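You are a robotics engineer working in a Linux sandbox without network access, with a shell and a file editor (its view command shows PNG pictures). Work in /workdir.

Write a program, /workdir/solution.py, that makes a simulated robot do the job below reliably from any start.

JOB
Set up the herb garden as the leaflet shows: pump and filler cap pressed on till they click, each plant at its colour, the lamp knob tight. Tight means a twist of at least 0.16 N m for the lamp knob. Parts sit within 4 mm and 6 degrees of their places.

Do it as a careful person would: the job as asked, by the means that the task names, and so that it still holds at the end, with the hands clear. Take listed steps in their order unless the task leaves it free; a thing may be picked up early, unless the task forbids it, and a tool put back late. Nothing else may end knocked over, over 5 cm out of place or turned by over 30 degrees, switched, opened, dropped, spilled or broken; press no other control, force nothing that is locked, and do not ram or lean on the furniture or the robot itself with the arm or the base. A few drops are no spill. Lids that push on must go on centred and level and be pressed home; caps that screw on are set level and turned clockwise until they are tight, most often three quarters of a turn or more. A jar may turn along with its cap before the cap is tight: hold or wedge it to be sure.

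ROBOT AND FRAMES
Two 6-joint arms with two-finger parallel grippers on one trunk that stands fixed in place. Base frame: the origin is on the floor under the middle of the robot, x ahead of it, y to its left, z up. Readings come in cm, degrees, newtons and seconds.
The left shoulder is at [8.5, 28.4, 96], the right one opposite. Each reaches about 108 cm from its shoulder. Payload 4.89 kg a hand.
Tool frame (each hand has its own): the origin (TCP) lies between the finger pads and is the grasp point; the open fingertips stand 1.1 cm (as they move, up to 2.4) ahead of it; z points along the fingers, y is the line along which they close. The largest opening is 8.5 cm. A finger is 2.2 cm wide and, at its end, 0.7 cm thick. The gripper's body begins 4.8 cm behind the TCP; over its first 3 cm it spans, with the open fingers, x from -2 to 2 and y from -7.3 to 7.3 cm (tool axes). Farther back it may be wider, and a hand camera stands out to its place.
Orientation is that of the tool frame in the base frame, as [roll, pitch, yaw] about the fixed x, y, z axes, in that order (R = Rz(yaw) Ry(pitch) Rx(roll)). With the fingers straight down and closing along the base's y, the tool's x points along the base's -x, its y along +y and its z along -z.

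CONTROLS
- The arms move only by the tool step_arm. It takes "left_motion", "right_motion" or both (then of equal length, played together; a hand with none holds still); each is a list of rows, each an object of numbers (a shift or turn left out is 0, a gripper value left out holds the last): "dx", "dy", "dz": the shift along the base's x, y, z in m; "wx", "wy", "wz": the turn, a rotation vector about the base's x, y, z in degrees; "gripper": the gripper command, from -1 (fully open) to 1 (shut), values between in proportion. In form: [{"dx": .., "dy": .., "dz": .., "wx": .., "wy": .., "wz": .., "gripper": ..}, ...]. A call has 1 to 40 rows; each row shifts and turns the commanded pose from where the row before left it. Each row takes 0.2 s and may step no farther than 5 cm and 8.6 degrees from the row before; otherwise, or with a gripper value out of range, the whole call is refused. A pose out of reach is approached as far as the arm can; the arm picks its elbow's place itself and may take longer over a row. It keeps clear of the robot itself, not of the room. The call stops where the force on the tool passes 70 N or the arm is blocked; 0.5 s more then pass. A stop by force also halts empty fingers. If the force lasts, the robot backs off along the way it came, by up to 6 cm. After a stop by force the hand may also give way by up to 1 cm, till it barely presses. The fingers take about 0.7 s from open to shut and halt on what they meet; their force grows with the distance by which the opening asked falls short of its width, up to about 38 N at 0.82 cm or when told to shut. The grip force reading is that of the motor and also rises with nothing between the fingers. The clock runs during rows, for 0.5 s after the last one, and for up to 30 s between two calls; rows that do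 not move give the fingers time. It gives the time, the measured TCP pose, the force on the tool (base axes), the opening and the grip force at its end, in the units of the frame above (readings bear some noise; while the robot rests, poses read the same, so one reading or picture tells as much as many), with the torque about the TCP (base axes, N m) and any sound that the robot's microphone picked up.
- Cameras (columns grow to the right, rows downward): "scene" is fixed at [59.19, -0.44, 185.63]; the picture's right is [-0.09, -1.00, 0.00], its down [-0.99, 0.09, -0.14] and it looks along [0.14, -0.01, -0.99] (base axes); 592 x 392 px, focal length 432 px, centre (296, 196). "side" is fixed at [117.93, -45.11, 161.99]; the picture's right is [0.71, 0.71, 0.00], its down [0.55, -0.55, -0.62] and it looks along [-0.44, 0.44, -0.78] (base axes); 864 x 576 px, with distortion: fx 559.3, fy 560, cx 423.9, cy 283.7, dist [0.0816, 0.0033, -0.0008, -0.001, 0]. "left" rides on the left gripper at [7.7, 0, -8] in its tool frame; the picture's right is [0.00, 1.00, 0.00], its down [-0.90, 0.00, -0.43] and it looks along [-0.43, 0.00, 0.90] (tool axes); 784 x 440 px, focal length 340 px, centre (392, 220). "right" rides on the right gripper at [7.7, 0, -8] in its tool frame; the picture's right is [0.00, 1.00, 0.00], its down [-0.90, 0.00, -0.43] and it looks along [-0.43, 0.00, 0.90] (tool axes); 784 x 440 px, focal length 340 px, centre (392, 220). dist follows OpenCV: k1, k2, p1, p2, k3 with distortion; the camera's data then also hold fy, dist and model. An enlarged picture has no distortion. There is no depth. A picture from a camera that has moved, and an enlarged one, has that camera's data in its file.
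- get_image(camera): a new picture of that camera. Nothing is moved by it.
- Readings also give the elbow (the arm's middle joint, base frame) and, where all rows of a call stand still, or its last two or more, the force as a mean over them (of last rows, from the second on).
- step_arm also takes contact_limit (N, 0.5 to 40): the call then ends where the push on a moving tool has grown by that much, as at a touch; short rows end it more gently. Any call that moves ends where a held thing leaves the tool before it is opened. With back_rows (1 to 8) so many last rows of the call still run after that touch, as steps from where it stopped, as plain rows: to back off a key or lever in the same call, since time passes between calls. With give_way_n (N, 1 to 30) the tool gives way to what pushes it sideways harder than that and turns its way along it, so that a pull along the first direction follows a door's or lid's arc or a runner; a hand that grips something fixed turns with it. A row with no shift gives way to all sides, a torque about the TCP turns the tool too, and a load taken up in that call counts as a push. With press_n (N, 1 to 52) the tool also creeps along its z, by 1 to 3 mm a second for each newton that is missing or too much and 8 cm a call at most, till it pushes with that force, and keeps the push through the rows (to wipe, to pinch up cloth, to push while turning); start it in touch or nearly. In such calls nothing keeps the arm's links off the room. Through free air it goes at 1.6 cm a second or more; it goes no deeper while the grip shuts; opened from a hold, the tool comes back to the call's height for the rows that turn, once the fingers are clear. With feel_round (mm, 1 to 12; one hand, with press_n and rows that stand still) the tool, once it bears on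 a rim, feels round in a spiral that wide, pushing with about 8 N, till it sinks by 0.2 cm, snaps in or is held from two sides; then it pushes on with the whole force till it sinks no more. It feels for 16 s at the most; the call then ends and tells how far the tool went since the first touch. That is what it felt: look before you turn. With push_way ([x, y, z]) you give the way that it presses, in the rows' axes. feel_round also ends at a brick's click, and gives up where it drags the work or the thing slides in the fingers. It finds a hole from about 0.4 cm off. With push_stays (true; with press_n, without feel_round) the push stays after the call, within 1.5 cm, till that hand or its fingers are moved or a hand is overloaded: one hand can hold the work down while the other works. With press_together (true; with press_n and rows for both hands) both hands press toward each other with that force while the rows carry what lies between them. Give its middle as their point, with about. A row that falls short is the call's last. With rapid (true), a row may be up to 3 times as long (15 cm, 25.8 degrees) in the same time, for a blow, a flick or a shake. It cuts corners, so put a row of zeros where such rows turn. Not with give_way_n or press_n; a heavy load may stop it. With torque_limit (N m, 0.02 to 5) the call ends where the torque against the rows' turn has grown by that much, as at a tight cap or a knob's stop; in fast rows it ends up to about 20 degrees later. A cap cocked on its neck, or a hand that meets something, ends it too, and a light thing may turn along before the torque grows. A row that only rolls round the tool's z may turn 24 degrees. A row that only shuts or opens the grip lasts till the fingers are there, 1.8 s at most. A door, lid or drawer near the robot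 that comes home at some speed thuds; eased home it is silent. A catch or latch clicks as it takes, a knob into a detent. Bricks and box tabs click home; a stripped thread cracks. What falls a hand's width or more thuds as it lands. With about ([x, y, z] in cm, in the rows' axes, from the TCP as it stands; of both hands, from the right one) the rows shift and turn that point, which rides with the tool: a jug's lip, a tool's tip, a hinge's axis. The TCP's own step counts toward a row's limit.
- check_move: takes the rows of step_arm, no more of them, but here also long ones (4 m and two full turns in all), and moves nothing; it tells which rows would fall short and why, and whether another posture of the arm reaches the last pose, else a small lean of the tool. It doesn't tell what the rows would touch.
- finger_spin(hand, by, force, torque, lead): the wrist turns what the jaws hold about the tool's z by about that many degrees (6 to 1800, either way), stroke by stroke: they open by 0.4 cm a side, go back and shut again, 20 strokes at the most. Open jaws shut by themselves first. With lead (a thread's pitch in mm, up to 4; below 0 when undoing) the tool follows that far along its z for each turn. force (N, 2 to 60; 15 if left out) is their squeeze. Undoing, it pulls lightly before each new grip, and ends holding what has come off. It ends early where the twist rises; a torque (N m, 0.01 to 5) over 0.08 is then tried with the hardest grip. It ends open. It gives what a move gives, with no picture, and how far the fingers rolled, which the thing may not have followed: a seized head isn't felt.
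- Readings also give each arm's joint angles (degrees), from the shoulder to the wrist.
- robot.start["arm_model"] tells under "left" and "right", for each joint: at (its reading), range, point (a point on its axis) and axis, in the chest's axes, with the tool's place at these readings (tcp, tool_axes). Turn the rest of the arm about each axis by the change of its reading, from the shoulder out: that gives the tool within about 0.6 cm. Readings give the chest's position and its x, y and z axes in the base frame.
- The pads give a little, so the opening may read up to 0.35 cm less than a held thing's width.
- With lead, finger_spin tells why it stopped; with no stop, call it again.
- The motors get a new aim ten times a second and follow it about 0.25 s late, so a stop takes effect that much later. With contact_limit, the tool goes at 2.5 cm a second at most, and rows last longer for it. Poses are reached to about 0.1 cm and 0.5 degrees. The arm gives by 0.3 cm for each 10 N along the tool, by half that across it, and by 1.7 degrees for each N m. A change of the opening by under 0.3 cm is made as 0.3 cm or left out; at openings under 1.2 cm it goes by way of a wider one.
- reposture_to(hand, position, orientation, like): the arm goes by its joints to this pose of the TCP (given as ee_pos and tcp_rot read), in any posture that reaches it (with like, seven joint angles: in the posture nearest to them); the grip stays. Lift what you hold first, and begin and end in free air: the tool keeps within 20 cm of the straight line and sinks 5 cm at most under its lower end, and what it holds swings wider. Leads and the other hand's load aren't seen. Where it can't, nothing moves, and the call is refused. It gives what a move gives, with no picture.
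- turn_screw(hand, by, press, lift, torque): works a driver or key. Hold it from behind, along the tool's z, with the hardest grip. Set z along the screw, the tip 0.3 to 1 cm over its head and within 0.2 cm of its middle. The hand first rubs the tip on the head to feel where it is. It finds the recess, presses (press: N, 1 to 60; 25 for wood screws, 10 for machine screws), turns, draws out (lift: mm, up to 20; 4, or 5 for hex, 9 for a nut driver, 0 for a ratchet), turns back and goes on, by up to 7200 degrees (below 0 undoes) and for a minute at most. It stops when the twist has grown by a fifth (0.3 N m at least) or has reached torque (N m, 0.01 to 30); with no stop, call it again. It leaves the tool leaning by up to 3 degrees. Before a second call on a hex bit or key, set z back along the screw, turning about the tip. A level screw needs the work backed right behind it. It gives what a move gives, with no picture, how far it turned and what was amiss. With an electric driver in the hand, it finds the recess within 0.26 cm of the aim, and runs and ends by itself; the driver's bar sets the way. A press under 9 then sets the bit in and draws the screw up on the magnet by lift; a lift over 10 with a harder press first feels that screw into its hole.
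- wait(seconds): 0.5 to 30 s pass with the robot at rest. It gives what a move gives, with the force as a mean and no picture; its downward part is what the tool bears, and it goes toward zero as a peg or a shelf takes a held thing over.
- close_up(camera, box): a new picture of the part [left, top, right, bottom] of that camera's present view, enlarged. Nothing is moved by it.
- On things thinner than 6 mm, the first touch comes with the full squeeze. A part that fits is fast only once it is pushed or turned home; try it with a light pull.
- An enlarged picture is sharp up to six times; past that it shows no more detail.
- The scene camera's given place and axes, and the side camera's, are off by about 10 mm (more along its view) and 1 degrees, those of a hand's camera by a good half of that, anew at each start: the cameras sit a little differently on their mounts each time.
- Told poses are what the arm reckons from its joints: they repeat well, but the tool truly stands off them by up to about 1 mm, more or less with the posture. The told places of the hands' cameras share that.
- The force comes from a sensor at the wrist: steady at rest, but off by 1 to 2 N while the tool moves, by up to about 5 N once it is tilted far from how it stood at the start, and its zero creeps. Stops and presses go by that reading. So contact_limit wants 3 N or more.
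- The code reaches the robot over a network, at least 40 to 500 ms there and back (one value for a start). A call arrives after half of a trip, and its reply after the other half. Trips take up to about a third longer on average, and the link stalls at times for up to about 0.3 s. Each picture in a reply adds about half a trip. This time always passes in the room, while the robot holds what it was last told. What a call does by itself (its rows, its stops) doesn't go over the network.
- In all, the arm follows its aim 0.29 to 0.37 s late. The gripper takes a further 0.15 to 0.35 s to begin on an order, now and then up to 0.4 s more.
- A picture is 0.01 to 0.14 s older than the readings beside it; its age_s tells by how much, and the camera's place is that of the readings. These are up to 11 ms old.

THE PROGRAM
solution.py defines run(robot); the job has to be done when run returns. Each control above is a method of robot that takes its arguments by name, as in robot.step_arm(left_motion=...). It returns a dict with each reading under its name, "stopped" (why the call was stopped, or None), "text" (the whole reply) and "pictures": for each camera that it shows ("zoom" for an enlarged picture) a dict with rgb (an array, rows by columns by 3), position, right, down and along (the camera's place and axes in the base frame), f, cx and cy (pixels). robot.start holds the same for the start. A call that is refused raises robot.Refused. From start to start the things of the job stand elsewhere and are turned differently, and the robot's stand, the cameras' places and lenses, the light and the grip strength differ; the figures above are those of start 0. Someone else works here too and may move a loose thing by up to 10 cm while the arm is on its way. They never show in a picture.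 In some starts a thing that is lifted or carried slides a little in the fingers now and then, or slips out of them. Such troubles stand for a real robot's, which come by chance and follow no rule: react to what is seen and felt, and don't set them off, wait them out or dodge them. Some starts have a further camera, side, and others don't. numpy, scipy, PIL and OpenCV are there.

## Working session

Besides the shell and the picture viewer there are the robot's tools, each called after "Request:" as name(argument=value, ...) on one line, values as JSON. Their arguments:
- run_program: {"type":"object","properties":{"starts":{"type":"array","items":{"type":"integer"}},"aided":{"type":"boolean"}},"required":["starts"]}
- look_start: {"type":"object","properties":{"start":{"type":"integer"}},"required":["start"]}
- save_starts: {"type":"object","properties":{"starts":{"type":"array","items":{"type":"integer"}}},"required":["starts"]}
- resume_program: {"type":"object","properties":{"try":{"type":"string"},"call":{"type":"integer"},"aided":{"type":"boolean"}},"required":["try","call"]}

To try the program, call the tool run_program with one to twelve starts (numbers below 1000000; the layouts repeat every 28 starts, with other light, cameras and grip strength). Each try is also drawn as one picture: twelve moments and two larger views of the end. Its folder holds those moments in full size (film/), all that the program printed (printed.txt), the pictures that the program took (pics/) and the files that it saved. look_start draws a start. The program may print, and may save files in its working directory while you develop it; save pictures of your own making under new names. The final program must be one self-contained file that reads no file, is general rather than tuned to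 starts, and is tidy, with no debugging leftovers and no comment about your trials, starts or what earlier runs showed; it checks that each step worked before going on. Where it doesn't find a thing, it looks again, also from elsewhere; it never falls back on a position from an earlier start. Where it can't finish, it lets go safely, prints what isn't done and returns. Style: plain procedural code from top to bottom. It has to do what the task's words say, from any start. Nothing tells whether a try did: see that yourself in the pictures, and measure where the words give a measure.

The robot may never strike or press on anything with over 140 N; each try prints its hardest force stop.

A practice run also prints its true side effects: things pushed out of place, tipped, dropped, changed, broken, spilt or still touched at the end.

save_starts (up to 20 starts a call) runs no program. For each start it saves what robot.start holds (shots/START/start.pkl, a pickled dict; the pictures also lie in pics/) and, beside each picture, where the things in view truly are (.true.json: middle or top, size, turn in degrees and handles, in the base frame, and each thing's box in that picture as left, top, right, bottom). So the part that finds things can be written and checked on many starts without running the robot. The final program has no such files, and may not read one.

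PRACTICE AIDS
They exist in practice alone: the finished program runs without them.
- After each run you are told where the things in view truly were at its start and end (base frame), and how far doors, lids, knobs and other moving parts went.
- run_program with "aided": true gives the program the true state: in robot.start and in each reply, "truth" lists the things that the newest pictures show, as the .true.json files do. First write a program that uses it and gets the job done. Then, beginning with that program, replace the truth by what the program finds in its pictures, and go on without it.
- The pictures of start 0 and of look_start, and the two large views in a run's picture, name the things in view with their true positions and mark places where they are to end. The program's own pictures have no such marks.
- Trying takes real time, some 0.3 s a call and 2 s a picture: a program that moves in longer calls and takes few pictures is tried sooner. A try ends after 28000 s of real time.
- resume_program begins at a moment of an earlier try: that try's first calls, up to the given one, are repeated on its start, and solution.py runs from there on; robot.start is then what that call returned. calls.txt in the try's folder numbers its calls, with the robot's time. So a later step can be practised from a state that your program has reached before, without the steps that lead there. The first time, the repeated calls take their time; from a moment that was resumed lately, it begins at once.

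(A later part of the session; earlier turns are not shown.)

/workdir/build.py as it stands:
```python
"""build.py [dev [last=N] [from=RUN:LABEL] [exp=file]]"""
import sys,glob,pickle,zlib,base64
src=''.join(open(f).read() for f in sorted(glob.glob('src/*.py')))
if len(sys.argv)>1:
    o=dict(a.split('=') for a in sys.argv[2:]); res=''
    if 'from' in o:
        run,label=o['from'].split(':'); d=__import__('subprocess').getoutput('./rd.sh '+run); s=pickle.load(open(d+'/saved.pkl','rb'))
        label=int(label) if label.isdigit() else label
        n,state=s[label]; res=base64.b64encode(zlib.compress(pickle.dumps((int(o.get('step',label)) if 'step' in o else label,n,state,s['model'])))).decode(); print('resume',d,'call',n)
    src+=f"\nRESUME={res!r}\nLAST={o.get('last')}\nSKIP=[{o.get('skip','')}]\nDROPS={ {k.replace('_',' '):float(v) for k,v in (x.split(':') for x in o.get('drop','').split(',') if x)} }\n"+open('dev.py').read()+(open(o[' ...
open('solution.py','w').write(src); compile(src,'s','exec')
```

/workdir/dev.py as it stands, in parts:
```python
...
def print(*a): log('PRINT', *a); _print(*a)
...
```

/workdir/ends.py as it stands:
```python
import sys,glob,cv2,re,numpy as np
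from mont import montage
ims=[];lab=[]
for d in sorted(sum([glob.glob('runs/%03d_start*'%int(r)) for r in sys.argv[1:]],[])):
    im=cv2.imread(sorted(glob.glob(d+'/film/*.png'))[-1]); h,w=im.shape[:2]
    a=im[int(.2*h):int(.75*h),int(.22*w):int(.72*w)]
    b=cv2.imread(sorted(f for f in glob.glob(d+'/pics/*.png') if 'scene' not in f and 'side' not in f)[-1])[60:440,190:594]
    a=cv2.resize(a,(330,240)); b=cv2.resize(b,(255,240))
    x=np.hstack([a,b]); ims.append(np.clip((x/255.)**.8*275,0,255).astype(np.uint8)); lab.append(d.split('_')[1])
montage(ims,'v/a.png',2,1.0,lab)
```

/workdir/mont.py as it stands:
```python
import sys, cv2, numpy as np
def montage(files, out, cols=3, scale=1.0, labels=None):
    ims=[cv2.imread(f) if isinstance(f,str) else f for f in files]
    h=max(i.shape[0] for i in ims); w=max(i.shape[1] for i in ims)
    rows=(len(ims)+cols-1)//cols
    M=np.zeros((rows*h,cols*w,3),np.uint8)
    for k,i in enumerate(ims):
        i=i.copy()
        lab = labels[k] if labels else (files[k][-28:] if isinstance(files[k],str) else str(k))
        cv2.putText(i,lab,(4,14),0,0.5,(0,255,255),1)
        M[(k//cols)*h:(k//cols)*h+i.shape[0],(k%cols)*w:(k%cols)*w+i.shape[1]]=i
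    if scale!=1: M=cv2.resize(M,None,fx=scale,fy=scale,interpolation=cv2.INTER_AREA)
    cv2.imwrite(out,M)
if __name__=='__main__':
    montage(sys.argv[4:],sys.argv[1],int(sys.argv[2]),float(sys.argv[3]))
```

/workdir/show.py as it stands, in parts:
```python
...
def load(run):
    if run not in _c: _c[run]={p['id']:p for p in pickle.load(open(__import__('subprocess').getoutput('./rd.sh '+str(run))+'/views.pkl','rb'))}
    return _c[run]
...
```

View /workdir/v/a.png

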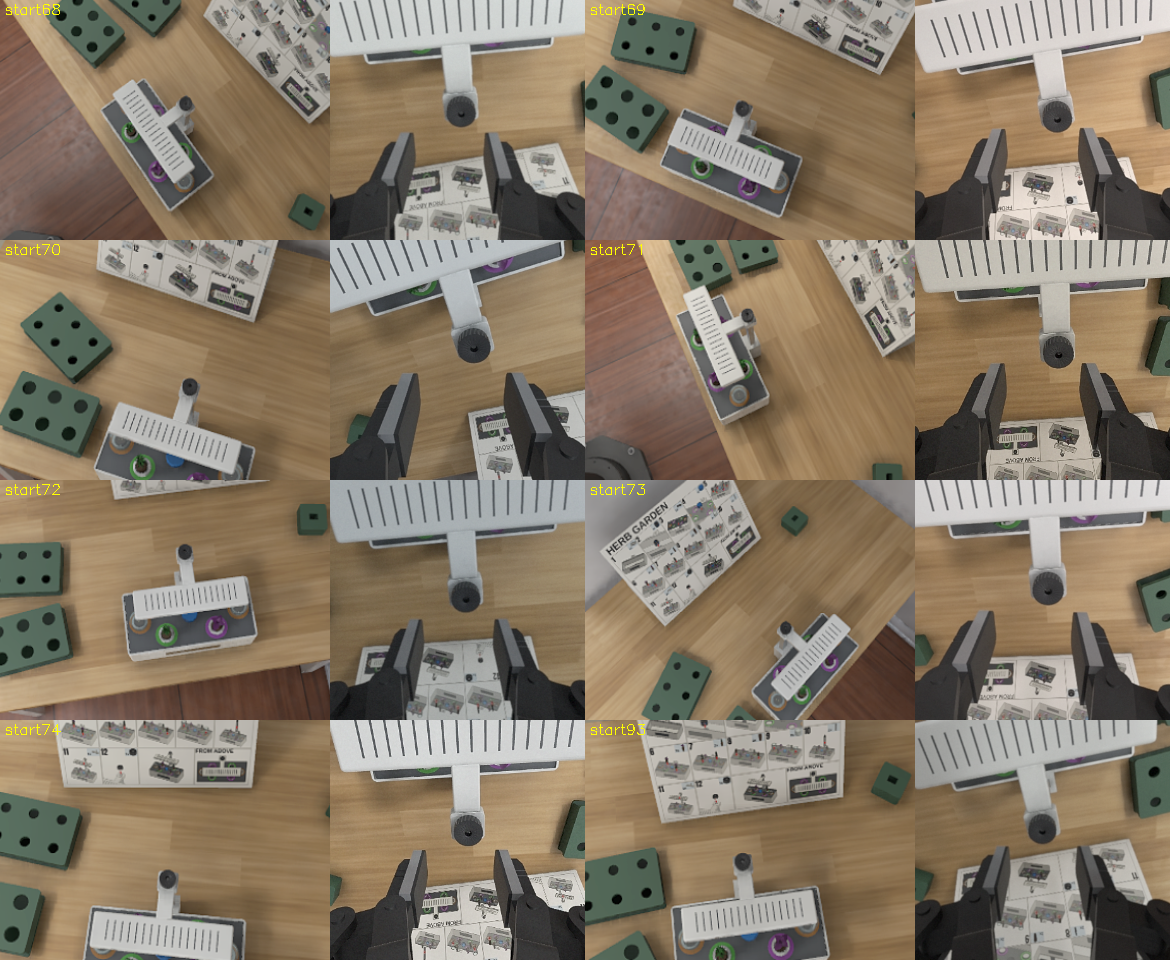

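Request:
run_program(starts=[75,77,78,80,81,82,132,121])

```text
start 75: the program ran to its end; ended at 1079 s after 372 calls; force stops 0; side effects: none; picture: runs/047_start75/film.png
truly, at the start (base frame, cm): garden tank middle [89.6, 5.6, 78.1], turned -84.0 degrees; planting deck middle [70.5, 4.4, 75.1], turned -90.0 degrees; grow basket middle [69.8, 44.3, 76.9], turned -77.0 degrees; purple basil seedling middle [95.7, 42.4, 78.8], turned -73.0 degrees; grow basket middle [71.2, 38.2, 76.9], turned -77.0 degrees; purple basil seedling middle [93.5, 28.7, 78.8], turned -23.0 degrees; grow basket middle [72.7, 32.2, 76.9], turned -77.0 degrees; rosemary seedling middle [99.4, 30.5, 79.9], turned 27.0 degrees; grow basket middle [75.9, 45.7, 76.9], turned -77.0 degrees; rosemary seedling middle [91.7, 34.6, 79.9], turned 77.0 degrees; grow basket middle [77.3, 39.6, 76.9], turned -77.0 degrees; seed plug middle [89.8, 40.5, 77.2], turned 127.0 degrees; grow basket middle [78.7, 33.6, 76.9], turned -77.0 degrees; seed plug middle [97.6, 36.4, 77.2], turned 177.0 degrees; clear dome middle [98.3, -17.1, 75.8], turned -85.0 degrees; clear dome middle [91.9, -18.2, 75.8], turned -82.0 degrees
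truly, at the end (base frame, cm): garden tank middle [73.0, 1.6, 78.1], turned -90.0 degrees; planting deck middle [71.4, 1.5, 82.5], turned -90.0 degrees; grow basket middle [67.8, 7.3, 80.5], turned -74.0 degrees; purple basil seedling middle [75.0, 7.3, 82.8], turned -3.0 degrees; grow basket middle [67.8, -4.3, 80.5], turned -45.0 degrees; purple basil seedling middle [67.8, -4.3, 82.8], turned -42.0 degrees; grow basket middle [71.4, -9.9, 80.5], turned -135.0 degrees; rosemary seedling middle [75.0, -4.4, 83.9], turned 10.0 degrees; grow basket middle [71.4, 13.1, 80.5], turned -164.0 degrees; rosemary seedling middle [67.8, 7.4, 83.9], turned 90.0 degrees; grow basket middle [75.1, 7.3, 80.5], turned -44.0 degrees; seed plug middle [71.5, -9.9, 81.2], turned 125.0 degrees; grow basket middle [75.0, -4.4, 80.5], turned -29.0 degrees; seed plug middle [71.4, 13.1, 81.2], turned 175.0 degrees; clear dome middle [71.4, 13.1, 83.8], turned -71.0 degrees; clear dome middle [71.4, -9.9, 83.8], turned -77.0 degrees
basil 2: it slipped out of the fingers
The herb garden is set up.

start 77: the program ran to its end; ended at 1274 s after 372 calls; force stops 0; side effects: none; picture: runs/047_start77/film.png
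truly, at the start (base frame, cm): garden tank middle [92.9, 3.2, 78.1], turned -94.0 degrees; planting deck middle [70.9, 6.8, 75.1], turned -99.0 degrees; grow basket middle [67.1, 42.4, 76.9], turned -94.0 degrees; purple basil seedling middle [93.9, 41.5, 78.8], turned -114.0 degrees; grow basket middle [66.7, 36.2, 76.9], turned -94.0 degrees; purple basil seedling middle [83.1, 32.7, 78.8], turned -64.0 degrees; grow basket middle [66.3, 30.0, 76.9], turned -94.0 degrees; rosemary seedling middle [88.8, 30.2, 79.9], turned -14.0 degrees; grow basket middle [73.3, 42.0, 76.9], turned -94.0 degrees; rosemary seedling middle [85.7, 38.4, 79.9], turned 36.0 degrees; grow basket middle [72.9, 35.8, 76.9], turned -94.0 degrees; seed plug middle [88.2, 44.0, 77.2], turned 86.0 degrees; grow basket middle [72.5, 29.6, 76.9], turned -94.0 degrees; seed plug middle [91.3, 35.8, 77.2], turned 136.0 degrees; clear dome middle [91.8, -18.0, 75.8], turned -81.0 degrees; clear dome middle [94.7, -30.2, 75.8], turned -75.0 degrees
truly, at the end (base frame, cm): garden tank middle [70.0, 6.2, 78.1], turned -89.0 degrees; planting deck middle [68.3, 6.3, 82.5], turned -89.0 degrees; grow basket middle [64.6, 12.0, 80.5], turned -89.0 degrees; purple basil seedling middle [71.7, 12.1, 82.8], turned 174.0 degrees; grow basket middle [64.8, 0.4, 80.5], turned -135.0 degrees; purple basil seedling middle [64.8, 0.4, 82.8], turned -29.0 degrees; grow basket middle [68.4, -5.1, 80.5], turned -44.0 degrees; rosemary seedling middle [71.8, 0.5, 83.9], turned -18.0 degrees; grow basket middle [68.1, 17.8, 80.5], turned 167.0 degrees; rosemary seedling middle [64.7, 11.9, 83.9], turned 30.0 degrees; grow basket middle [71.8, 12.1, 80.5], turned -134.0 degrees; seed plug middle [68.3,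 -5.2, 81.2], turned 76.0 degrees; grow basket middle [71.9, 0.5, 80.5], turned -149.0 degrees; seed plug middle [68.0, 17.8, 81.2], turned 131.0 degrees; clear dome middle [68.4, -5.1, 83.8], turned -79.0 degrees; clear dome middle [68.2, 17.8, 83.8], turned -75.0 degrees
The herb garden is set up.

start 78: the program ran to its end; ended at 1177 s after 361 calls; force stops 0; side effects: none; picture: runs/047_start78/film.png
truly, at the start (base frame, cm): garden tank middle [89.1, 3.8, 78.1], turned -84.0 degrees; planting deck middle [69.2, 3.3, 75.1], turned -91.0 degrees; grow basket middle [69.2, 43.0, 76.9], turned -103.0 degrees; purple basil seedling middle [98.1, 39.4, 78.8], turned -121.0 degrees; grow basket middle [67.8, 37.0, 76.9], turned -103.0 degrees; purple basil seedling middle [86.3, 32.0, 78.8], turned -71.0 degrees; grow basket middle [66.4, 31.0, 76.9], turned -103.0 degrees; rosemary seedling middle [91.6, 28.8, 79.9], turned -21.0 degrees; grow basket middle [75.3, 41.6, 76.9], turned -103.0 degrees; rosemary seedling middle [89.5, 37.3, 79.9], turned 29.0 degrees; grow basket middle [73.9, 35.6, 76.9], turned -103.0 degrees; seed plug middle [92.8, 42.6, 77.2], turned 79.0 degrees; grow basket middle [72.5, 29.6, 76.9], turned -103.0 degrees; seed plug middle [94.8, 34.1, 77.2], turned 129.0 degrees; clear dome middle [101.1, -16.6, 75.8], turned -81.0 degrees; clear dome middle [92.9, -20.1, 75.8], turned -113.0 degrees
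truly, at the end (base frame, cm): garden tank middle [72.3, 2.6, 78.1], turned -90.0 degrees; planting deck middle [70.5, 2.6, 82.5], turned -90.0 degrees; grow basket middle [67.0, 8.3, 80.5], turned -106.0 degrees; purple basil seedling middle [74.0, 8.3, 82.8], turned 179.0 degrees; grow basket middle [66.9, -3.2, 80.5], turned -149.0 degrees; purple basil seedling middle [66.8, -3.3, 82.8], turned -27.0 degrees; grow basket middle [70.5, -8.9, 80.5], turned -46.0 degrees; rosemary seedling middle [74.0, -3.3, 83.9], turned -20.0 degrees; grow basket middle [70.6, 14.1, 80.5], turned 164.0 degrees; rosemary seedling middle [66.9, 8.3, 83.9], turned 29.0 degrees; grow basket middle [74.1, 8.3, 80.5], turned -136.0 degrees; seed plug middle [70.4, -8.9, 81.2], turned 79.0 degrees; grow basket middle [74.0, -3.3, 80.5], turned -138.0 degrees; seed plug middle [70.7, 14.1, 81.2], turned 129.0 degrees; clear dome middle [70.7, 14.0, 83.8], turned -112.0 degrees; clear dome middle [70.4, -8.9, 83.8], turned -113.0 degrees
The herb garden is set up.

start 80: the program ran to its end; ended at 1070 s after 363 calls; force stops 0; side effects: none; picture: runs/047_start80/film.png
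truly, at the start (base frame, cm): garden tank middle [90.1, 3.8, 78.1], turned -84.0 degrees; planting deck middle [70.0, 2.5, 75.1], turned -88.0 degrees; grow basket middle [73.3, 41.6, 76.9], turned -118.0 degrees; purple basil seedling middle [95.0, 43.9, 78.8], turned -65.0 degrees; grow basket middle [70.4, 36.1, 76.9], turned -118.0 degrees; purple basil seedling middle [94.5, 30.0, 78.8], turned -15.0 degrees; grow basket middle [67.6, 30.6, 76.9], turned -118.0 degrees; rosemary seedling middle [100.2, 32.6, 79.9], turned 35.0 degrees; grow basket middle [78.8, 38.7, 76.9], turned -118.0 degrees; rosemary seedling middle [91.9, 35.6, 79.9], turned 85.0 degrees; grow basket middle [75.9, 33.2, 76.9], turned -118.0 degrees; seed plug middle [89.4, 41.3, 77.2], turned 135.0 degrees; grow basket middle [73.0, 27.7, 76.9], turned -118.0 degrees; seed plug middle [97.6, 38.2, 77.2], turned -175.0 degrees; clear dome middle [90.6, -16.5, 75.8], turned -104.0 degrees; clear dome middle [91.5, -23.9, 75.8], turned -111.0 degrees
truly, at the end (base frame, cm): garden tank middle [74.4, -0.2, 78.1], turned -90.0 degrees; planting deck middle [72.6, -0.3, 82.5], turned -90.0 degrees; grow basket middle [69.0, 5.5, 80.5], turned -119.0 degrees; purple basil seedling middle [76.2, 5.6, 82.8], turned -4.0 degrees; grow basket middle [69.1, -6.2, 80.5], turned -135.0 degrees; purple basil seedling middle [69.0, -6.2, 82.8], turned -45.0 degrees; grow basket middle [72.8, -11.8, 80.5], turned -57.0 degrees; rosemary seedling middle [76.3, -6.1, 83.9], turned 41.0 degrees; grow basket middle [72.6, 11.3, 80.5], turned -14.0 degrees; rosemary seedling middle [69.0, 5.5, 83.9], turned 91.0 degrees; grow basket middle [76.2, 5.5, 80.5], turned -135.0 degrees; seed plug middle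 [72.7, -11.8, 81.2], turned 140.0 degrees; grow basket middle [76.4, -6.1, 80.5], turned -149.0 degrees; seed plug middle [72.5, 11.2, 81.2], turned -169.0 degrees; clear dome middle [72.8, -11.8, 83.8], turned -75.0 degrees; clear dome middle [72.6, 11.3, 83.8], turned -110.0 degrees
The herb garden is set up.

start 81: the program ran to its end; ended at 1101 s after 363 calls; force stops 0; side effects: none; picture: runs/047_start81/film.png
truly, at the start (base frame, cm): garden tank middle [89.7, 4.6, 78.1], turned -84.0 degrees; planting deck middle [69.5, 3.4, 75.1], turned -90.0 degrees; grow basket middle [67.4, 44.0, 76.9], turned -88.0 degrees; purple basil seedling middle [95.5, 42.6, 78.8], turned -110.0 degrees; grow basket middle [67.6, 37.9, 76.9], turned -88.0 degrees; purple basil seedling middle [85.5, 33.0, 78.8], turned -60.0 degrees; grow basket middle [67.8, 31.7, 76.9], turned -88.0 degrees; rosemary seedling middle [91.3, 30.9, 79.9], turned -10.0 degrees; grow basket middle [73.6, 44.2, 76.9], turned -88.0 degrees; rosemary seedling middle [87.6, 38.8, 79.9], turned 40.0 degrees; grow basket middle [73.8, 38.0, 76.9], turned -88.0 degrees; seed plug middle [89.7, 44.7, 77.2], turned 90.0 degrees; grow basket middle [74.0, 31.8, 76.9], turned -88.0 degrees; seed plug middle [93.4, 36.7, 77.2], turned 140.0 degrees; clear dome middle [96.8, -17.9, 75.8], turned -90.0 degrees; clear dome middle [94.6, -28.5, 75.8], turned -108.0 degrees
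truly, at the end (base frame, cm): garden tank middle [71.8, 3.3, 78.1], turned -89.0 degrees; planting deck middle [70.1, 3.2, 82.5], turned -89.0 degrees; grow basket middle [66.4, 8.9, 80.5], turned -89.0 degrees; purple basil seedling middle [73.5, 9.1, 82.8], turned 177.0 degrees; grow basket middle [66.7, -2.6, 80.5], turned -44.0 degrees; purple basil seedling middle [66.6, -2.5, 82.8], turned -25.0 degrees; grow basket middle [70.3, -8.3, 80.5], turned -134.0 degrees; rosemary seedling middle [73.7, -2.6, 83.9], turned -19.0 degrees; grow basket middle [69.9, 14.6, 80.5], turned -179.0 degrees; rosemary seedling middle [66.3, 8.9, 83.9], turned 32.0 degrees; grow basket middle [73.6, 9.1, 80.5], turned -43.0 degrees; seed plug middle [70.4, -8.3, 81.2], turned 96.0 degrees; grow basket middle [73.8, -2.5, 80.5], turned -29.0 degrees; seed plug middle [69.8, 14.7, 81.2], turned 145.0 degrees; clear dome middle [69.9, 14.6, 83.8], turned -89.0 degrees; clear dome middle [70.3, -8.4, 83.8], turned -106.0 degrees
The herb garden is set up.

start 82: the program ran to its end; ended at 1109 s after 388 calls; force stops 0; side effects: none; picture: runs/047_start82/film.png
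truly, at the start (base frame, cm): garden tank middle [90.7, 5.1, 78.1], turned -83.0 degrees; planting deck middle [71.9, 1.0, 75.1], turned -90.0 degrees; grow basket middle [65.3, 37.0, 76.9], turned -86.0 degrees; purple basil seedling middle [92.7, 40.8, 78.8], turned -88.0 degrees; grow basket middle [65.7, 30.8, 76.9], turned -86.0 degrees; purple basil seedling middle [87.0, 28.1, 78.8], turned -38.0 degrees; grow basket middle [66.1, 24.6, 76.9], turned -86.0 degrees; rosemary seedling middle [93.2, 28.4, 79.9], turned 12.0 degrees; grow basket middle [71.5, 37.4, 76.9], turned -86.0 degrees; rosemary seedling middle [86.8, 34.3, 79.9], turned 62.0 degrees; grow basket middle [71.9, 31.2, 76.9], turned -86.0 degrees; seed plug middle [86.5, 40.5, 77.2], turned 112.0 degrees; grow basket middle [72.3, 25.0, 76.9], turned -86.0 degrees; seed plug middle [93.0, 34.6, 77.2], turned 162.0 degrees; clear dome middle [101.2, -16.3, 75.8], turned -76.0 degrees; clear dome middle [95.9, -25.3, 75.8], turned -116.0 degrees
truly, at the end (base frame, cm): garden tank middle [75.0, -1.6, 78.1], turned -90.0 degrees; planting deck middle [73.2, -1.6, 82.5], turned -90.0 degrees; grow basket middle [69.6, 4.3, 80.5], turned -90.0 degrees; purple basil seedling middle [76.7, 4.2, 82.8], turned 0.0 degrees; grow basket middle [69.6, -7.4, 80.5], turned -29.0 degrees; purple basil seedling middle [69.6, -7.5, 82.8], turned -29.0 degrees; grow basket middle [73.3, -13.1, 80.5], turned -135.0 degrees; rosemary seedling middle [76.7, -7.5, 83.9], turned 10.0 degrees; grow basket middle [73.3, 9.8, 80.5], turned 0.0 degrees; rosemary seedling middle [69.6, 4.2, 83.9], turned 60.0 degrees; grow basket middle [76.8, 4.2, 80.5], turned -45.0 degrees; seed plug middle [73.2, -13.1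, 81.2], turned 109.0 degrees; grow basket middle [76.8, -7.4, 80.5], turned -30.0 degrees; seed plug middle [73.3, 9.8, 81.2], turned 145.0 degrees; clear dome middle [73.2, 9.8, 83.8], turned -152.0 degrees; clear dome middle [73.2, -13.2, 83.8], turned -116.0 degrees
pump: there is no room or reach to set the pump in its place
pump: there is no room or reach to set the pump in its place
The herb garden is set up.

start 132: the program ran to its end; ended at 1475 s after 456 calls; force stops 0; side effects: none; picture: runs/047_start132/film.png
truly, at the start (base frame, cm): garden tank middle [88.5, 4.5, 78.1], turned -92.0 degrees; planting deck middle [70.2, 4.8, 75.1], turned -94.0 degrees; grow basket middle [67.8, 43.7, 76.9], turned -75.0 degrees; purple basil seedling middle [98.3, 42.0, 78.8], turned -112.0 degrees; grow basket middle [69.4, 37.7, 76.9], turned -75.0 degrees; purple basil seedling middle [87.9, 32.8, 78.8], turned -62.0 degrees; grow basket middle [71.0, 31.7, 76.9], turned -75.0 degrees; rosemary seedling middle [93.7, 30.5, 79.9], turned -12.0 degrees; grow basket middle [73.8, 45.3, 76.9], turned -75.0 degrees; rosemary seedling middle [90.2, 38.6, 79.9], turned 38.0 degrees; grow basket middle [75.4, 39.3, 76.9], turned -75.0 degrees; seed plug middle [92.5, 44.3, 77.2], turned 88.0 degrees; grow basket middle [77.0, 33.3, 76.9], turned -75.0 degrees; seed plug middle [96.0, 36.3, 77.2], turned 138.0 degrees; clear dome middle [87.5, -15.7, 75.8], turned -67.0 degrees; clear dome middle [96.5, -19.7, 75.8], turned -73.0 degrees
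truly, at the end (base frame, cm): garden tank middle [75.0, -1.0, 78.1], turned -91.0 degrees; planting deck middle [73.3, -1.1, 82.5], turned -90.0 degrees; grow basket middle [69.7, 4.7, 80.5], turned -74.0 degrees; purple basil seedling middle [76.9, 4.7, 82.8], turned 178.0 degrees; grow basket middle [69.8, -6.8, 80.5], turned -48.0 degrees; purple basil seedling middle [69.8, -6.8, 82.8], turned -24.0 degrees; grow basket middle [73.1, -12.5, 80.5], turned -134.0 degrees; rosemary seedling middle [76.7, -6.9, 83.9], turned -20.0 degrees; grow basket middle [73.5, 10.4, 80.5], turned 15.0 degrees; rosemary seedling middle [69.7, 4.6, 83.9], turned 29.0 degrees; grow basket middle [77.0, 4.7, 80.5], turned -34.0 degrees; seed plug middle [73.1, -12.5, 81.2], turned 97.0 degrees; grow basket middle [76.8, -6.9, 80.5], turned -31.0 degrees; seed plug middle [73.6, 10.4, 81.2], turned 145.0 degrees; clear dome middle [73.0, -12.6, 83.8], turned -76.0 degrees; clear dome middle [73.4, 10.3, 83.8], turned -74.0 degrees
cap: the fingers did not close on the cap
post: it did not go in
post: it did not go in
post: it did not go in
post: it did not go in
lamp: it slipped out of the fingers
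The herb garden is set up.

start 121: the program ran to its end; ended at 1138 s after 380 calls; force stops 0; side effects: none; picture: runs/047_start121/film.png
truly, at the start (base frame, cm): garden tank middle [89.9, 3.4, 78.1], turned -90.0 degrees; planting deck middle [68.9, 9.3, 75.1], turned -89.0 degrees; grow basket middle [66.3, 42.2, 76.9], turned -67.0 degrees; purple basil seedling middle [93.6, 42.6, 78.8], turned -85.0 degrees; grow basket middle [68.7, 36.5, 76.9], turned -67.0 degrees; purple basil seedling middle [88.5, 29.8, 78.8], turned -35.0 degrees; grow basket middle [71.2, 30.8, 76.9], turned -67.0 degrees; rosemary seedling middle [94.7, 30.3, 79.9], turned 15.0 degrees; grow basket middle [72.0, 44.6, 76.9], turned -67.0 degrees; rosemary seedling middle [88.0, 35.9, 79.9], turned 65.0 degrees; grow basket middle [74.4, 38.9, 76.9], turned -67.0 degrees; seed plug middle [87.4, 42.1, 77.2], turned 115.0 degrees; grow basket middle [76.9, 33.2, 76.9], turned -67.0 degrees; seed plug middle [94.1, 36.5, 77.2], turned 165.0 degrees; clear dome middle [92.9, -16.2, 75.8], turned -107.0 degrees; clear dome middle [94.1, -26.1, 75.8], turned -104.0 degrees
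truly, at the end (base frame, cm): garden tank middle [78.6, 9.3, 78.1], turned -82.0 degrees; planting deck middle [77.0, 9.0, 82.5], turned -82.0 degrees; grow basket middle [72.5, 14.2, 80.5], turned -64.0 degrees; purple basil seedling middle [79.7, 15.2, 82.8], turned -7.0 degrees; grow basket middle [74.3, 2.8, 80.5], turned -35.0 degrees; purple basil seedling middle [74.3, 2.9, 82.8], turned -23.0 degrees; grow basket middle [78.7, -2.4, 80.5], turned -126.0 degrees; rosemary seedling middle [81.3, 3.8, 83.9], turned 19.0 degrees; grow basket middle [75.4, 20.4, 80.5], turned -156.0 degrees; rosemary seedling middle [72.4, 14.2, 83.9], turned 68.0 degrees; grow basket middle [79.8, 15.2, 80.5], turned -38.0 degrees; seed plug middle [78.7, -2.4, 81.2], turned 118.0 degrees; grow basket middle [81.4, 3.8, 80.5], turned -22.0 degrees; seed plug middle [75.3, 20.4, 81.2], turned 154.0 degrees; clear dome middle [78.6, -2.4, 83.8], turned -98.0 degrees; clear dome middle [75.3, 20.4, 83.8], turned -96.0 degrees
The herb garden is set up.
```

```bash
cd /workdir && python3 ends.py 47; python3 - <<'E'
from mont import montage
import json,glob
d='runs/047_start132/pics/'
fs=sorted(glob.glob(d+'*.png'))
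fs=[f for f in fs if 'right' in f or 'left' in f][-52:]
for i,f in enumerate(fs):
    j=json.load(open(f[:-4]+'.json')); print(i,f[-13:],[round(x,1) for x in j['position']],[round(x,2) for x in j['along']])
E
```

```text
0 /275_left.png [68.8, -6.9, 101.7] [0.43, -0.0, -0.9]
1 /277_left.png [82.5, 37.1, 97.7] [0.42, 0.07, -0.9]
2 /284_left.png [62.1, 4.7, 99.6] [0.42, -0.0, -0.91]
3 /290_left.png [61.7, 4.7, 101.5] [0.44, -0.0, -0.9]
4 /292_left.png [84.8, 45.0, 97.6] [0.42, -0.05, -0.91]
5 /299_left.png [65.5, -12.6, 99.6] [0.42, -0.01, -0.91]
6 /305_left.png [65.5, -12.5, 101.5] [0.44, -0.01, -0.9]
7 /307_left.png [88.3, 37.0, 97.6] [0.43, -0.05, -0.9]
8 /314_left.png [65.7, 10.5, 99.7] [0.43, -0.01, -0.9]
9 /320_left.png [65.8, 10.4, 101.6] [0.44, -0.0, -0.9]
10 324_right.png [80.1, -15.8, 93.9] [0.43, -0.0, -0.9]
11 331_right.png [65.6, -12.6, 97.9] [0.43, 0.0, -0.9]
12 336_right.png [65.8, -12.6, 102.0] [0.42, -0.01, -0.91]
13 338_right.png [87.2, -19.7, 93.0] [0.53, -0.0, -0.85]
14 345_right.png [65.0, 10.3, 97.1] [0.52, -0.0, -0.85]
15 350_right.png [64.1, 10.4, 101.0] [0.52, -0.0, -0.85]
16 352_right.png [88.5, -37.4, 107.9] [0.55, 0.18, -0.81]
17 355_right.png [64.5, -1.2, 106.8] [0.43, 0.0, -0.9]
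18 358_right.png [92.5, -19.2, 97.2] [0.56, -0.72, -0.42]
19 365_right.png [82.1, -13.2, 102.4] [0.01, 0.91, -0.41]
20 371_right.png [82.2, -12.7, 101.5] [-0.0, 0.91, -0.41]
21 373_right.png [82.0, -12.7, 102.0] [0.01, 0.92, -0.39]
22 380_right.png [82.1, -12.6, 101.3] [0.0, 0.91, -0.41]
23 382_right.png [96.2, -24.0, 96.2] [0.57, -0.73, -0.38]
24 389_right.png [64.4, -1.1, 106.7] [0.43, 0.0, -0.9]
25 392_right.png [92.7, -19.7, 97.2] [0.56, -0.72, -0.42]
26 399_right.png [82.0, -13.3, 102.7] [0.01, 0.91, -0.42]
27 405_right.png [82.2, -13.0, 101.7] [0.0, 0.91, -0.42]
28 407_right.png [81.9, -13.0, 99.9] [0.01, 0.92, -0.38]
29 414_right.png [81.9, -13.1, 100.2] [0.01, 0.92, -0.39]
30 416_right.png [95.8, -23.3, 94.6] [0.57, -0.74, -0.35]
31 425_right.png [64.4, -1.2, 106.6] [0.43, -0.0, -0.9]
32 429_right.png [92.7, -19.4, 97.3] [0.56, -0.72, -0.41]
33 435_right.png [82.2, -13.2, 102.4] [0.01, 0.91, -0.42]
34 440_right.png [81.9, -18.1, 101.3] [0.01, 0.91, -0.41]
35 443_right.png [71.4, -0.9, 107.3] [0.43, -0.01, -0.9]
36 445_right.png [65.8, -34.1, 92.5] [0.42, 0.11, -0.9]
37 456_right.png [70.8, -22.6, 105.1] [-0.03, -0.43, -0.9]
38 458_right.png [59.3, -33.0, 105.1] [0.43, -0.01, -0.9]
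39 460_right.png [70.8, -43.4, 105.2] [-0.04, 0.43, -0.9]
40 463_right.png [71.5, -1.0, 107.2] [0.43, -0.01, -0.91]
41 466_right.png [68.4, -33.5, 92.5] [0.42, 0.13, -0.9]
42 472_right.png [71.4, -1.0, 110.4] [0.43, -0.0, -0.9]
43 477_right.png [71.2, -1.0, 114.2] [0.44, -0.0, -0.9]
44 480_right.png [79.1, -36.2, 92.6] [0.43, -0.0, -0.9]
45 486_right.png [73.4, -1.4, 113.0] [0.43, -0.0, -0.9]
46 493_right.png [74.5, -1.1, 108.6] [0.42, -0.0, -0.91]
47 497_right.png [74.3, -1.1, 108.4] [0.43, -0.0, -0.9]
48 500_right.png [74.3, -1.2, 108.2] [0.44, 0.0, -0.9]
49 504_right.png [75.5, -5.1, 108.1] [0.37, 0.22, -0.9]
50 507_right.png [74.3, -0.1, 108.1] [0.43, -0.06, -0.9]
51 510_right.png [71.4, -1.1, 116.1] [0.43, -0.06, -0.9]
```

View /workdir/v/a.png

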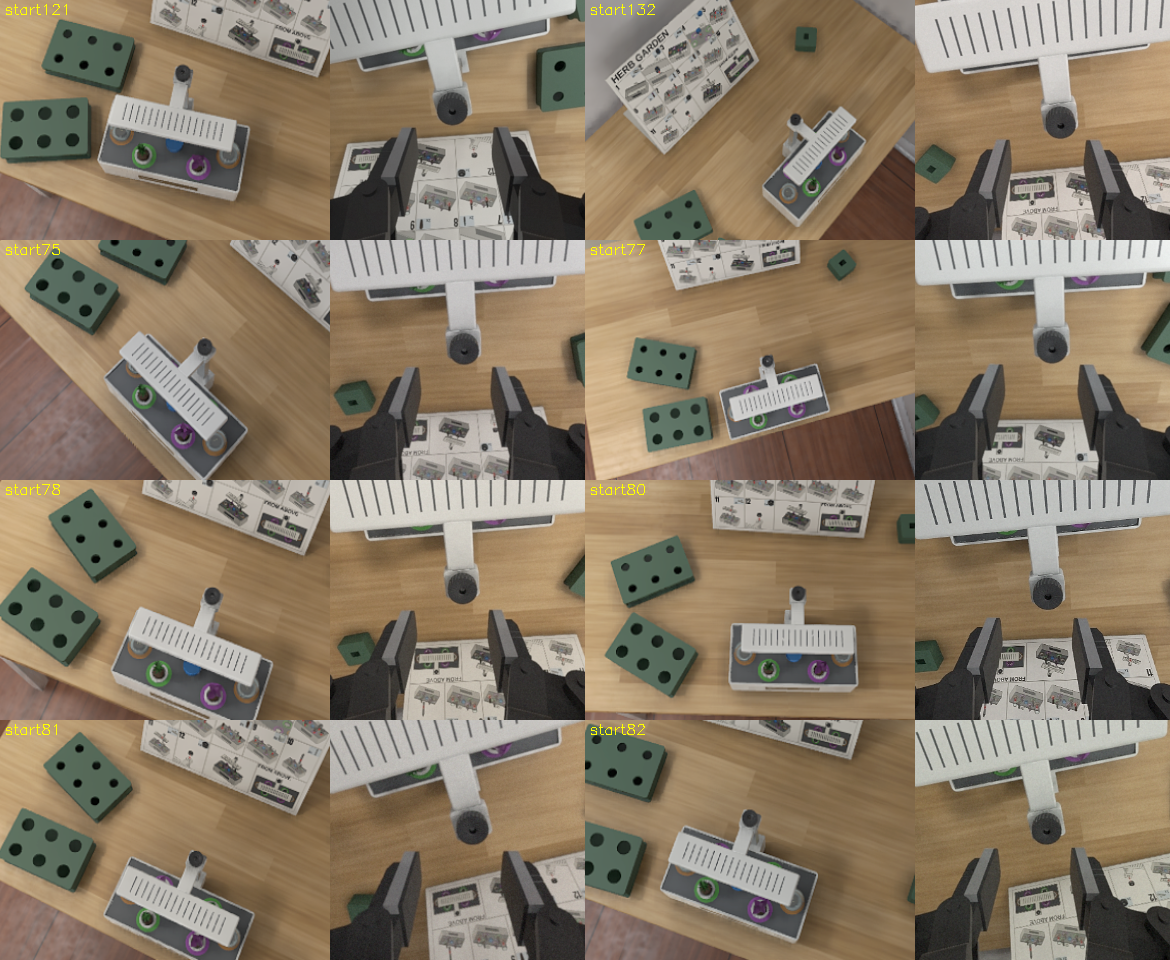

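```bash
cd /workdir && python3 - <<'E'
from mont import montage
import cv2
d='runs/047_start132/pics/'
ns=(358,365,371,373,380,382,392,399,405,407,414,416,429,435,440)
ims=[cv2.imread(d+f'{n}_right.png')[0:440,222:562] for n in ns]
montage(ims,'v/a.png',5,0.8,[str(n) for n in ns])
E
```

```text
(no output)
```

View /workdir/v/a.png

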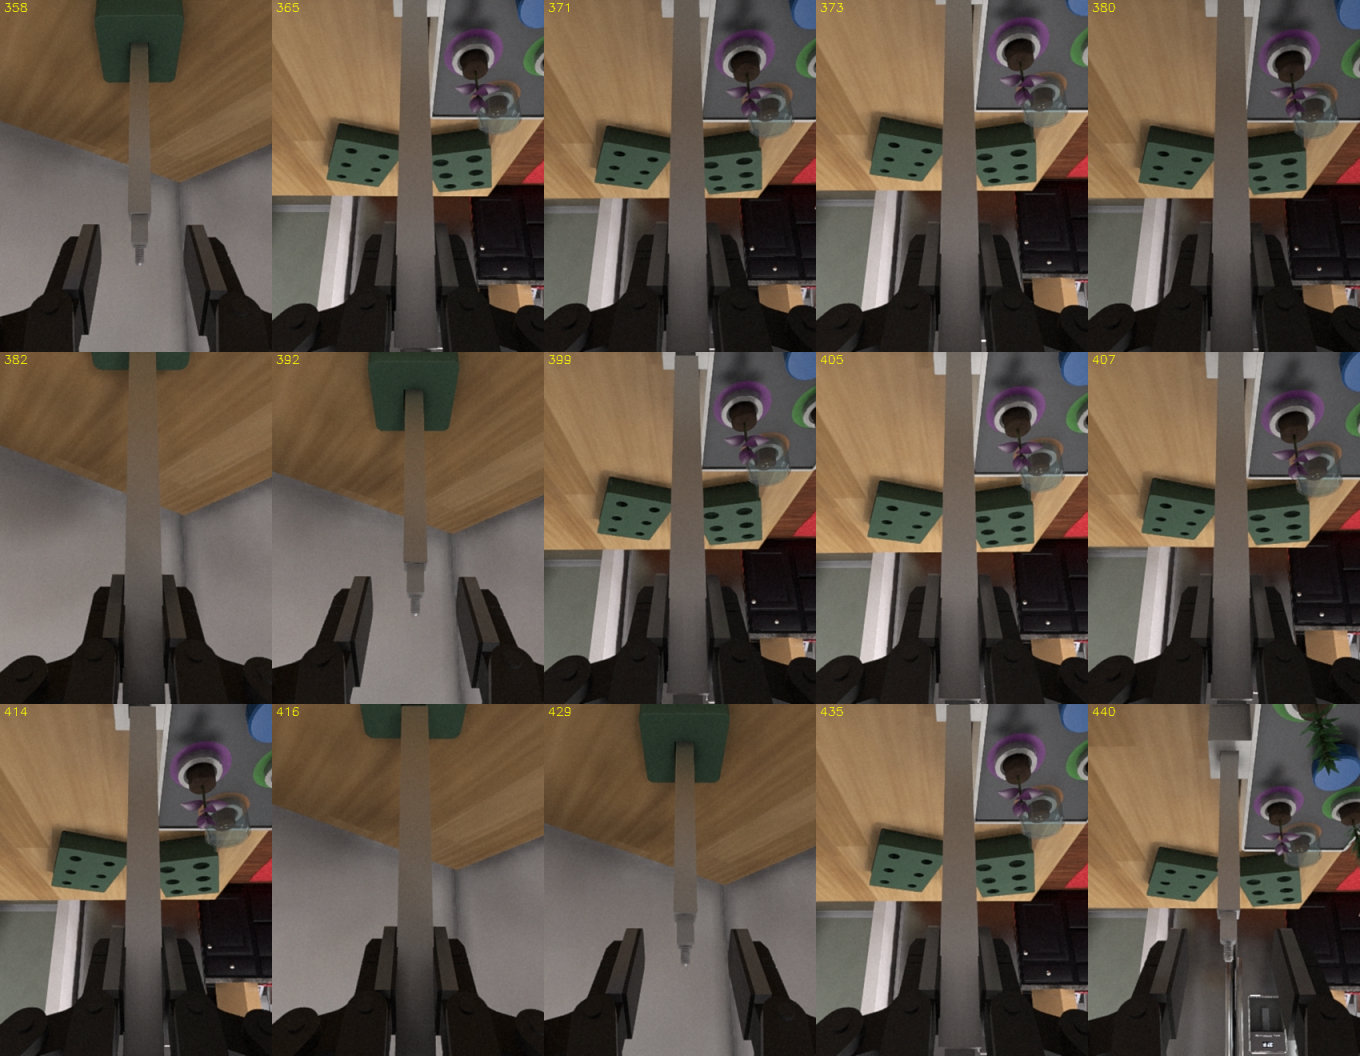

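```bash
cd /workdir && python3 build.py dev last=9 && cat rd.sh
```

```text
#!/bin/bash
# rd.sh 21 | 21s3 -> run folder(s)
if [[ $1 == *s* ]]; then echo runs/$(printf %03d ${1%s*})_start${1#*s}; else ls -dv runs/$(printf %03d $1)_*; fi
```

Request:
run_program(starts=[132,82,83], aided=true)

```text
start 132: the program ran to its end; ended at 1659 s after 521 calls; force stops 0; side effects: none; picture: runs/048_start132/film.png
truly, at the start (base frame, cm): garden tank middle [88.5, 4.5, 78.1], turned -92.0 degrees; planting deck middle [70.2, 4.8, 75.1], turned -94.0 degrees; grow basket middle [67.8, 43.7, 76.9], turned -75.0 degrees; purple basil seedling middle [98.3, 42.0, 78.8], turned -112.0 degrees; grow basket middle [69.4, 37.7, 76.9], turned -75.0 degrees; purple basil seedling middle [87.9, 32.8, 78.8], turned -62.0 degrees; grow basket middle [71.0, 31.7, 76.9], turned -75.0 degrees; rosemary seedling middle [93.7, 30.5, 79.9], turned -12.0 degrees; grow basket middle [73.8, 45.3, 76.9], turned -75.0 degrees; rosemary seedling middle [90.2, 38.6, 79.9], turned 38.0 degrees; grow basket middle [75.4, 39.3, 76.9], turned -75.0 degrees; seed plug middle [92.5, 44.3, 77.2], turned 88.0 degrees; grow basket middle [77.0, 33.3, 76.9], turned -75.0 degrees; seed plug middle [96.0, 36.3, 77.2], turned 138.0 degrees; clear dome middle [87.5, -15.7, 75.8], turned -67.0 degrees; clear dome middle [96.5, -19.7, 75.8], turned -73.0 degrees
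truly, at the end (base frame, cm): garden tank middle [75.0, -1.0, 78.1], turned -90.0 degrees; planting deck middle [73.3, -1.1, 82.5], turned -90.0 degrees; grow basket middle [69.6, 4.7, 80.5], turned -70.0 degrees; purple basil seedling middle [77.0, 4.8, 82.8], turned 177.0 degrees; grow basket middle [69.7, -6.9, 80.5], turned -45.0 degrees; purple basil seedling middle [69.6, -6.9, 82.8], turned -47.0 degrees; grow basket middle [73.2, -12.6, 80.5], turned -135.0 degrees; rosemary seedling middle [76.8, -6.9, 83.9], turned -20.0 degrees; grow basket middle [73.3, 10.3, 80.5], turned -165.0 degrees; rosemary seedling middle [69.5, 4.7, 83.9], turned 49.0 degrees; grow basket middle [77.0, 4.7, 80.5], turned -44.0 degrees; seed plug middle [73.3, -12.6, 81.2], turned 107.0 degrees; grow basket middle [76.8, -6.9, 80.5], turned -31.0 degrees; seed plug middle [73.3, 10.4, 81.2], turned 56.0 degrees; clear dome middle [73.2, -12.7, 83.8], turned -67.0 degrees; clear dome middle [73.3, 10.3, 83.8], turned -74.0 degrees
deck: the fingers did not close on the deck
seed plug 2: it slipped out of the fingers
seed plug 2: it was pushed into the open
seed plug 2: it was pushed into the open
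post: it did not go in
post: it did not go in
post: it did not go in
post: it did not go in
post: it did not go in
post: it did not go in
post: it did not go in
post: it did not go in
Stopped: the post could not be put in its place. Not done: the post.
right hand: it did not go in

start 82: the program ran to its end; ended at 760 s after 316 calls; force stops 0; side effects: none; picture: runs/048_start82/film.png
truly, at the start (base frame, cm): garden tank middle [90.7, 5.1, 78.1], turned -83.0 degrees; planting deck middle [71.9, 1.0, 75.1], turned -90.0 degrees; grow basket middle [65.3, 37.0, 76.9], turned -86.0 degrees; purple basil seedling middle [92.7, 40.8, 78.8], turned -88.0 degrees; grow basket middle [65.7, 30.8, 76.9], turned -86.0 degrees; purple basil seedling middle [87.0, 28.1, 78.8], turned -38.0 degrees; grow basket middle [66.1, 24.6, 76.9], turned -86.0 degrees; rosemary seedling middle [93.2, 28.4, 79.9], turned 12.0 degrees; grow basket middle [71.5, 37.4, 76.9], turned -86.0 degrees; rosemary seedling middle [86.8, 34.3, 79.9], turned 62.0 degrees; grow basket middle [71.9, 31.2, 76.9], turned -86.0 degrees; seed plug middle [86.5, 40.5, 77.2], turned 112.0 degrees; grow basket middle [72.3, 25.0, 76.9], turned -86.0 degrees; seed plug middle [93.0, 34.6, 77.2], turned 162.0 degrees; clear dome middle [101.2, -16.3, 75.8], turned -76.0 degrees; clear dome middle [95.9, -25.3, 75.8], turned -116.0 degrees
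truly, at the end (base frame, cm): garden tank middle [75.1, -1.7, 78.1], turned -90.0 degrees; planting deck middle [73.4, -1.7, 82.5], turned -90.0 degrees; grow basket middle [69.9, 4.0, 80.5], turned -90.0 degrees; purple basil seedling middle [77.0, 4.0, 82.8], turned -2.0 degrees; grow basket middle [69.9, -7.5, 80.5], turned -48.0 degrees; purple basil seedling middle [70.0, -7.5, 82.8], turned -47.0 degrees; grow basket middle [73.4, -13.3, 80.5], turned -135.0 degrees; rosemary seedling middle [76.9, -7.5, 83.9], turned 10.0 degrees; grow basket middle [73.4, 9.7, 80.5], turned 0.0 degrees; rosemary seedling middle [69.9, 4.0, 83.9], turned 60.0 degrees; grow basket middle [77.1, 4.0, 80.5], turned -44.0 degrees; seed plug middle [73.5, -13.3, 81.2], turned 110.0 degrees; grow basket middle [77.0, -7.6, 80.5], turned -31.0 degrees; seed plug middle [73.5, 9.7, 81.2], turned 160.0 degrees; clear dome middle [73.4, 9.6, 83.8], turned -136.0 degrees; clear dome middle [73.4, -13.2, 83.8], turned -117.0 degrees
The herb garden is set up.

start 83: the program ran to its end; ended at 764 s after 322 calls; force stops 0; side effects: none; picture: runs/048_start83/film.png
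truly, at the start (base frame, cm): garden tank middle [91.4, 4.6, 78.1], turned -99.0 degrees; planting deck middle [71.7, 5.6, 75.1], turned -91.0 degrees; grow basket middle [68.7, 43.0, 76.9], turned -91.0 degrees; purple basil seedling middle [91.3, 40.8, 78.8], turned -92.0 degrees; grow basket middle [68.6, 36.8, 76.9], turned -91.0 degrees; purple basil seedling middle [84.6, 28.7, 78.8], turned -42.0 degrees; grow basket middle [68.5, 30.6, 76.9], turned -91.0 degrees; rosemary seedling middle [90.8, 28.4, 79.9], turned 8.0 degrees; grow basket middle [74.9, 42.9, 76.9], turned -91.0 degrees; rosemary seedling middle [84.8, 34.8, 79.9], turned 58.0 degrees; grow basket middle [74.8, 36.7, 76.9], turned -91.0 degrees; seed plug middle [85.1, 41.0, 77.2], turned 108.0 degrees; grow basket middle [74.7, 30.5, 76.9], turned -91.0 degrees; seed plug middle [91.0, 34.6, 77.2], turned 158.0 degrees; clear dome middle [94.6, -17.8, 75.8], turned -64.0 degrees; clear dome middle [94.2, -25.7, 75.8], turned -85.0 degrees
truly, at the end (base frame, cm): garden tank middle [70.8, 4.9, 78.1], turned -91.0 degrees; planting deck middle [69.2, 4.9, 82.5], turned -91.0 degrees; grow basket middle [65.7, 10.8, 80.5], turned -91.0 degrees; purple basil seedling middle [73.0, 10.5, 82.8], turned 4.0 degrees; grow basket middle [65.6, -0.9, 80.5], turned -133.0 degrees; purple basil seedling middle [65.6, -0.9, 82.8], turned -46.0 degrees; grow basket middle [69.0, -6.6, 80.5], turned -45.0 degrees; rosemary seedling middle [72.7, -0.9, 83.9], turned 9.0 degrees; grow basket middle [69.4, 16.3, 80.5], turned 179.0 degrees; rosemary seedling middle [65.7, 10.8, 83.9], turned 59.0 degrees; grow basket middle [73.0, 10.6, 80.5], turned -134.0 degrees; seed plug middle [69.0, -6.7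, 81.2], turned 107.0 degrees; grow basket middle [72.7, -0.9, 80.5], turned -145.0 degrees; seed plug middle [69.4, 16.3, 81.2], turned 160.0 degrees; clear dome middle [69.0, -6.7, 83.8], turned -66.0 degrees; clear dome middle [69.3, 16.3, 83.8], turned -84.0 degrees
The herb garden is set up.
```

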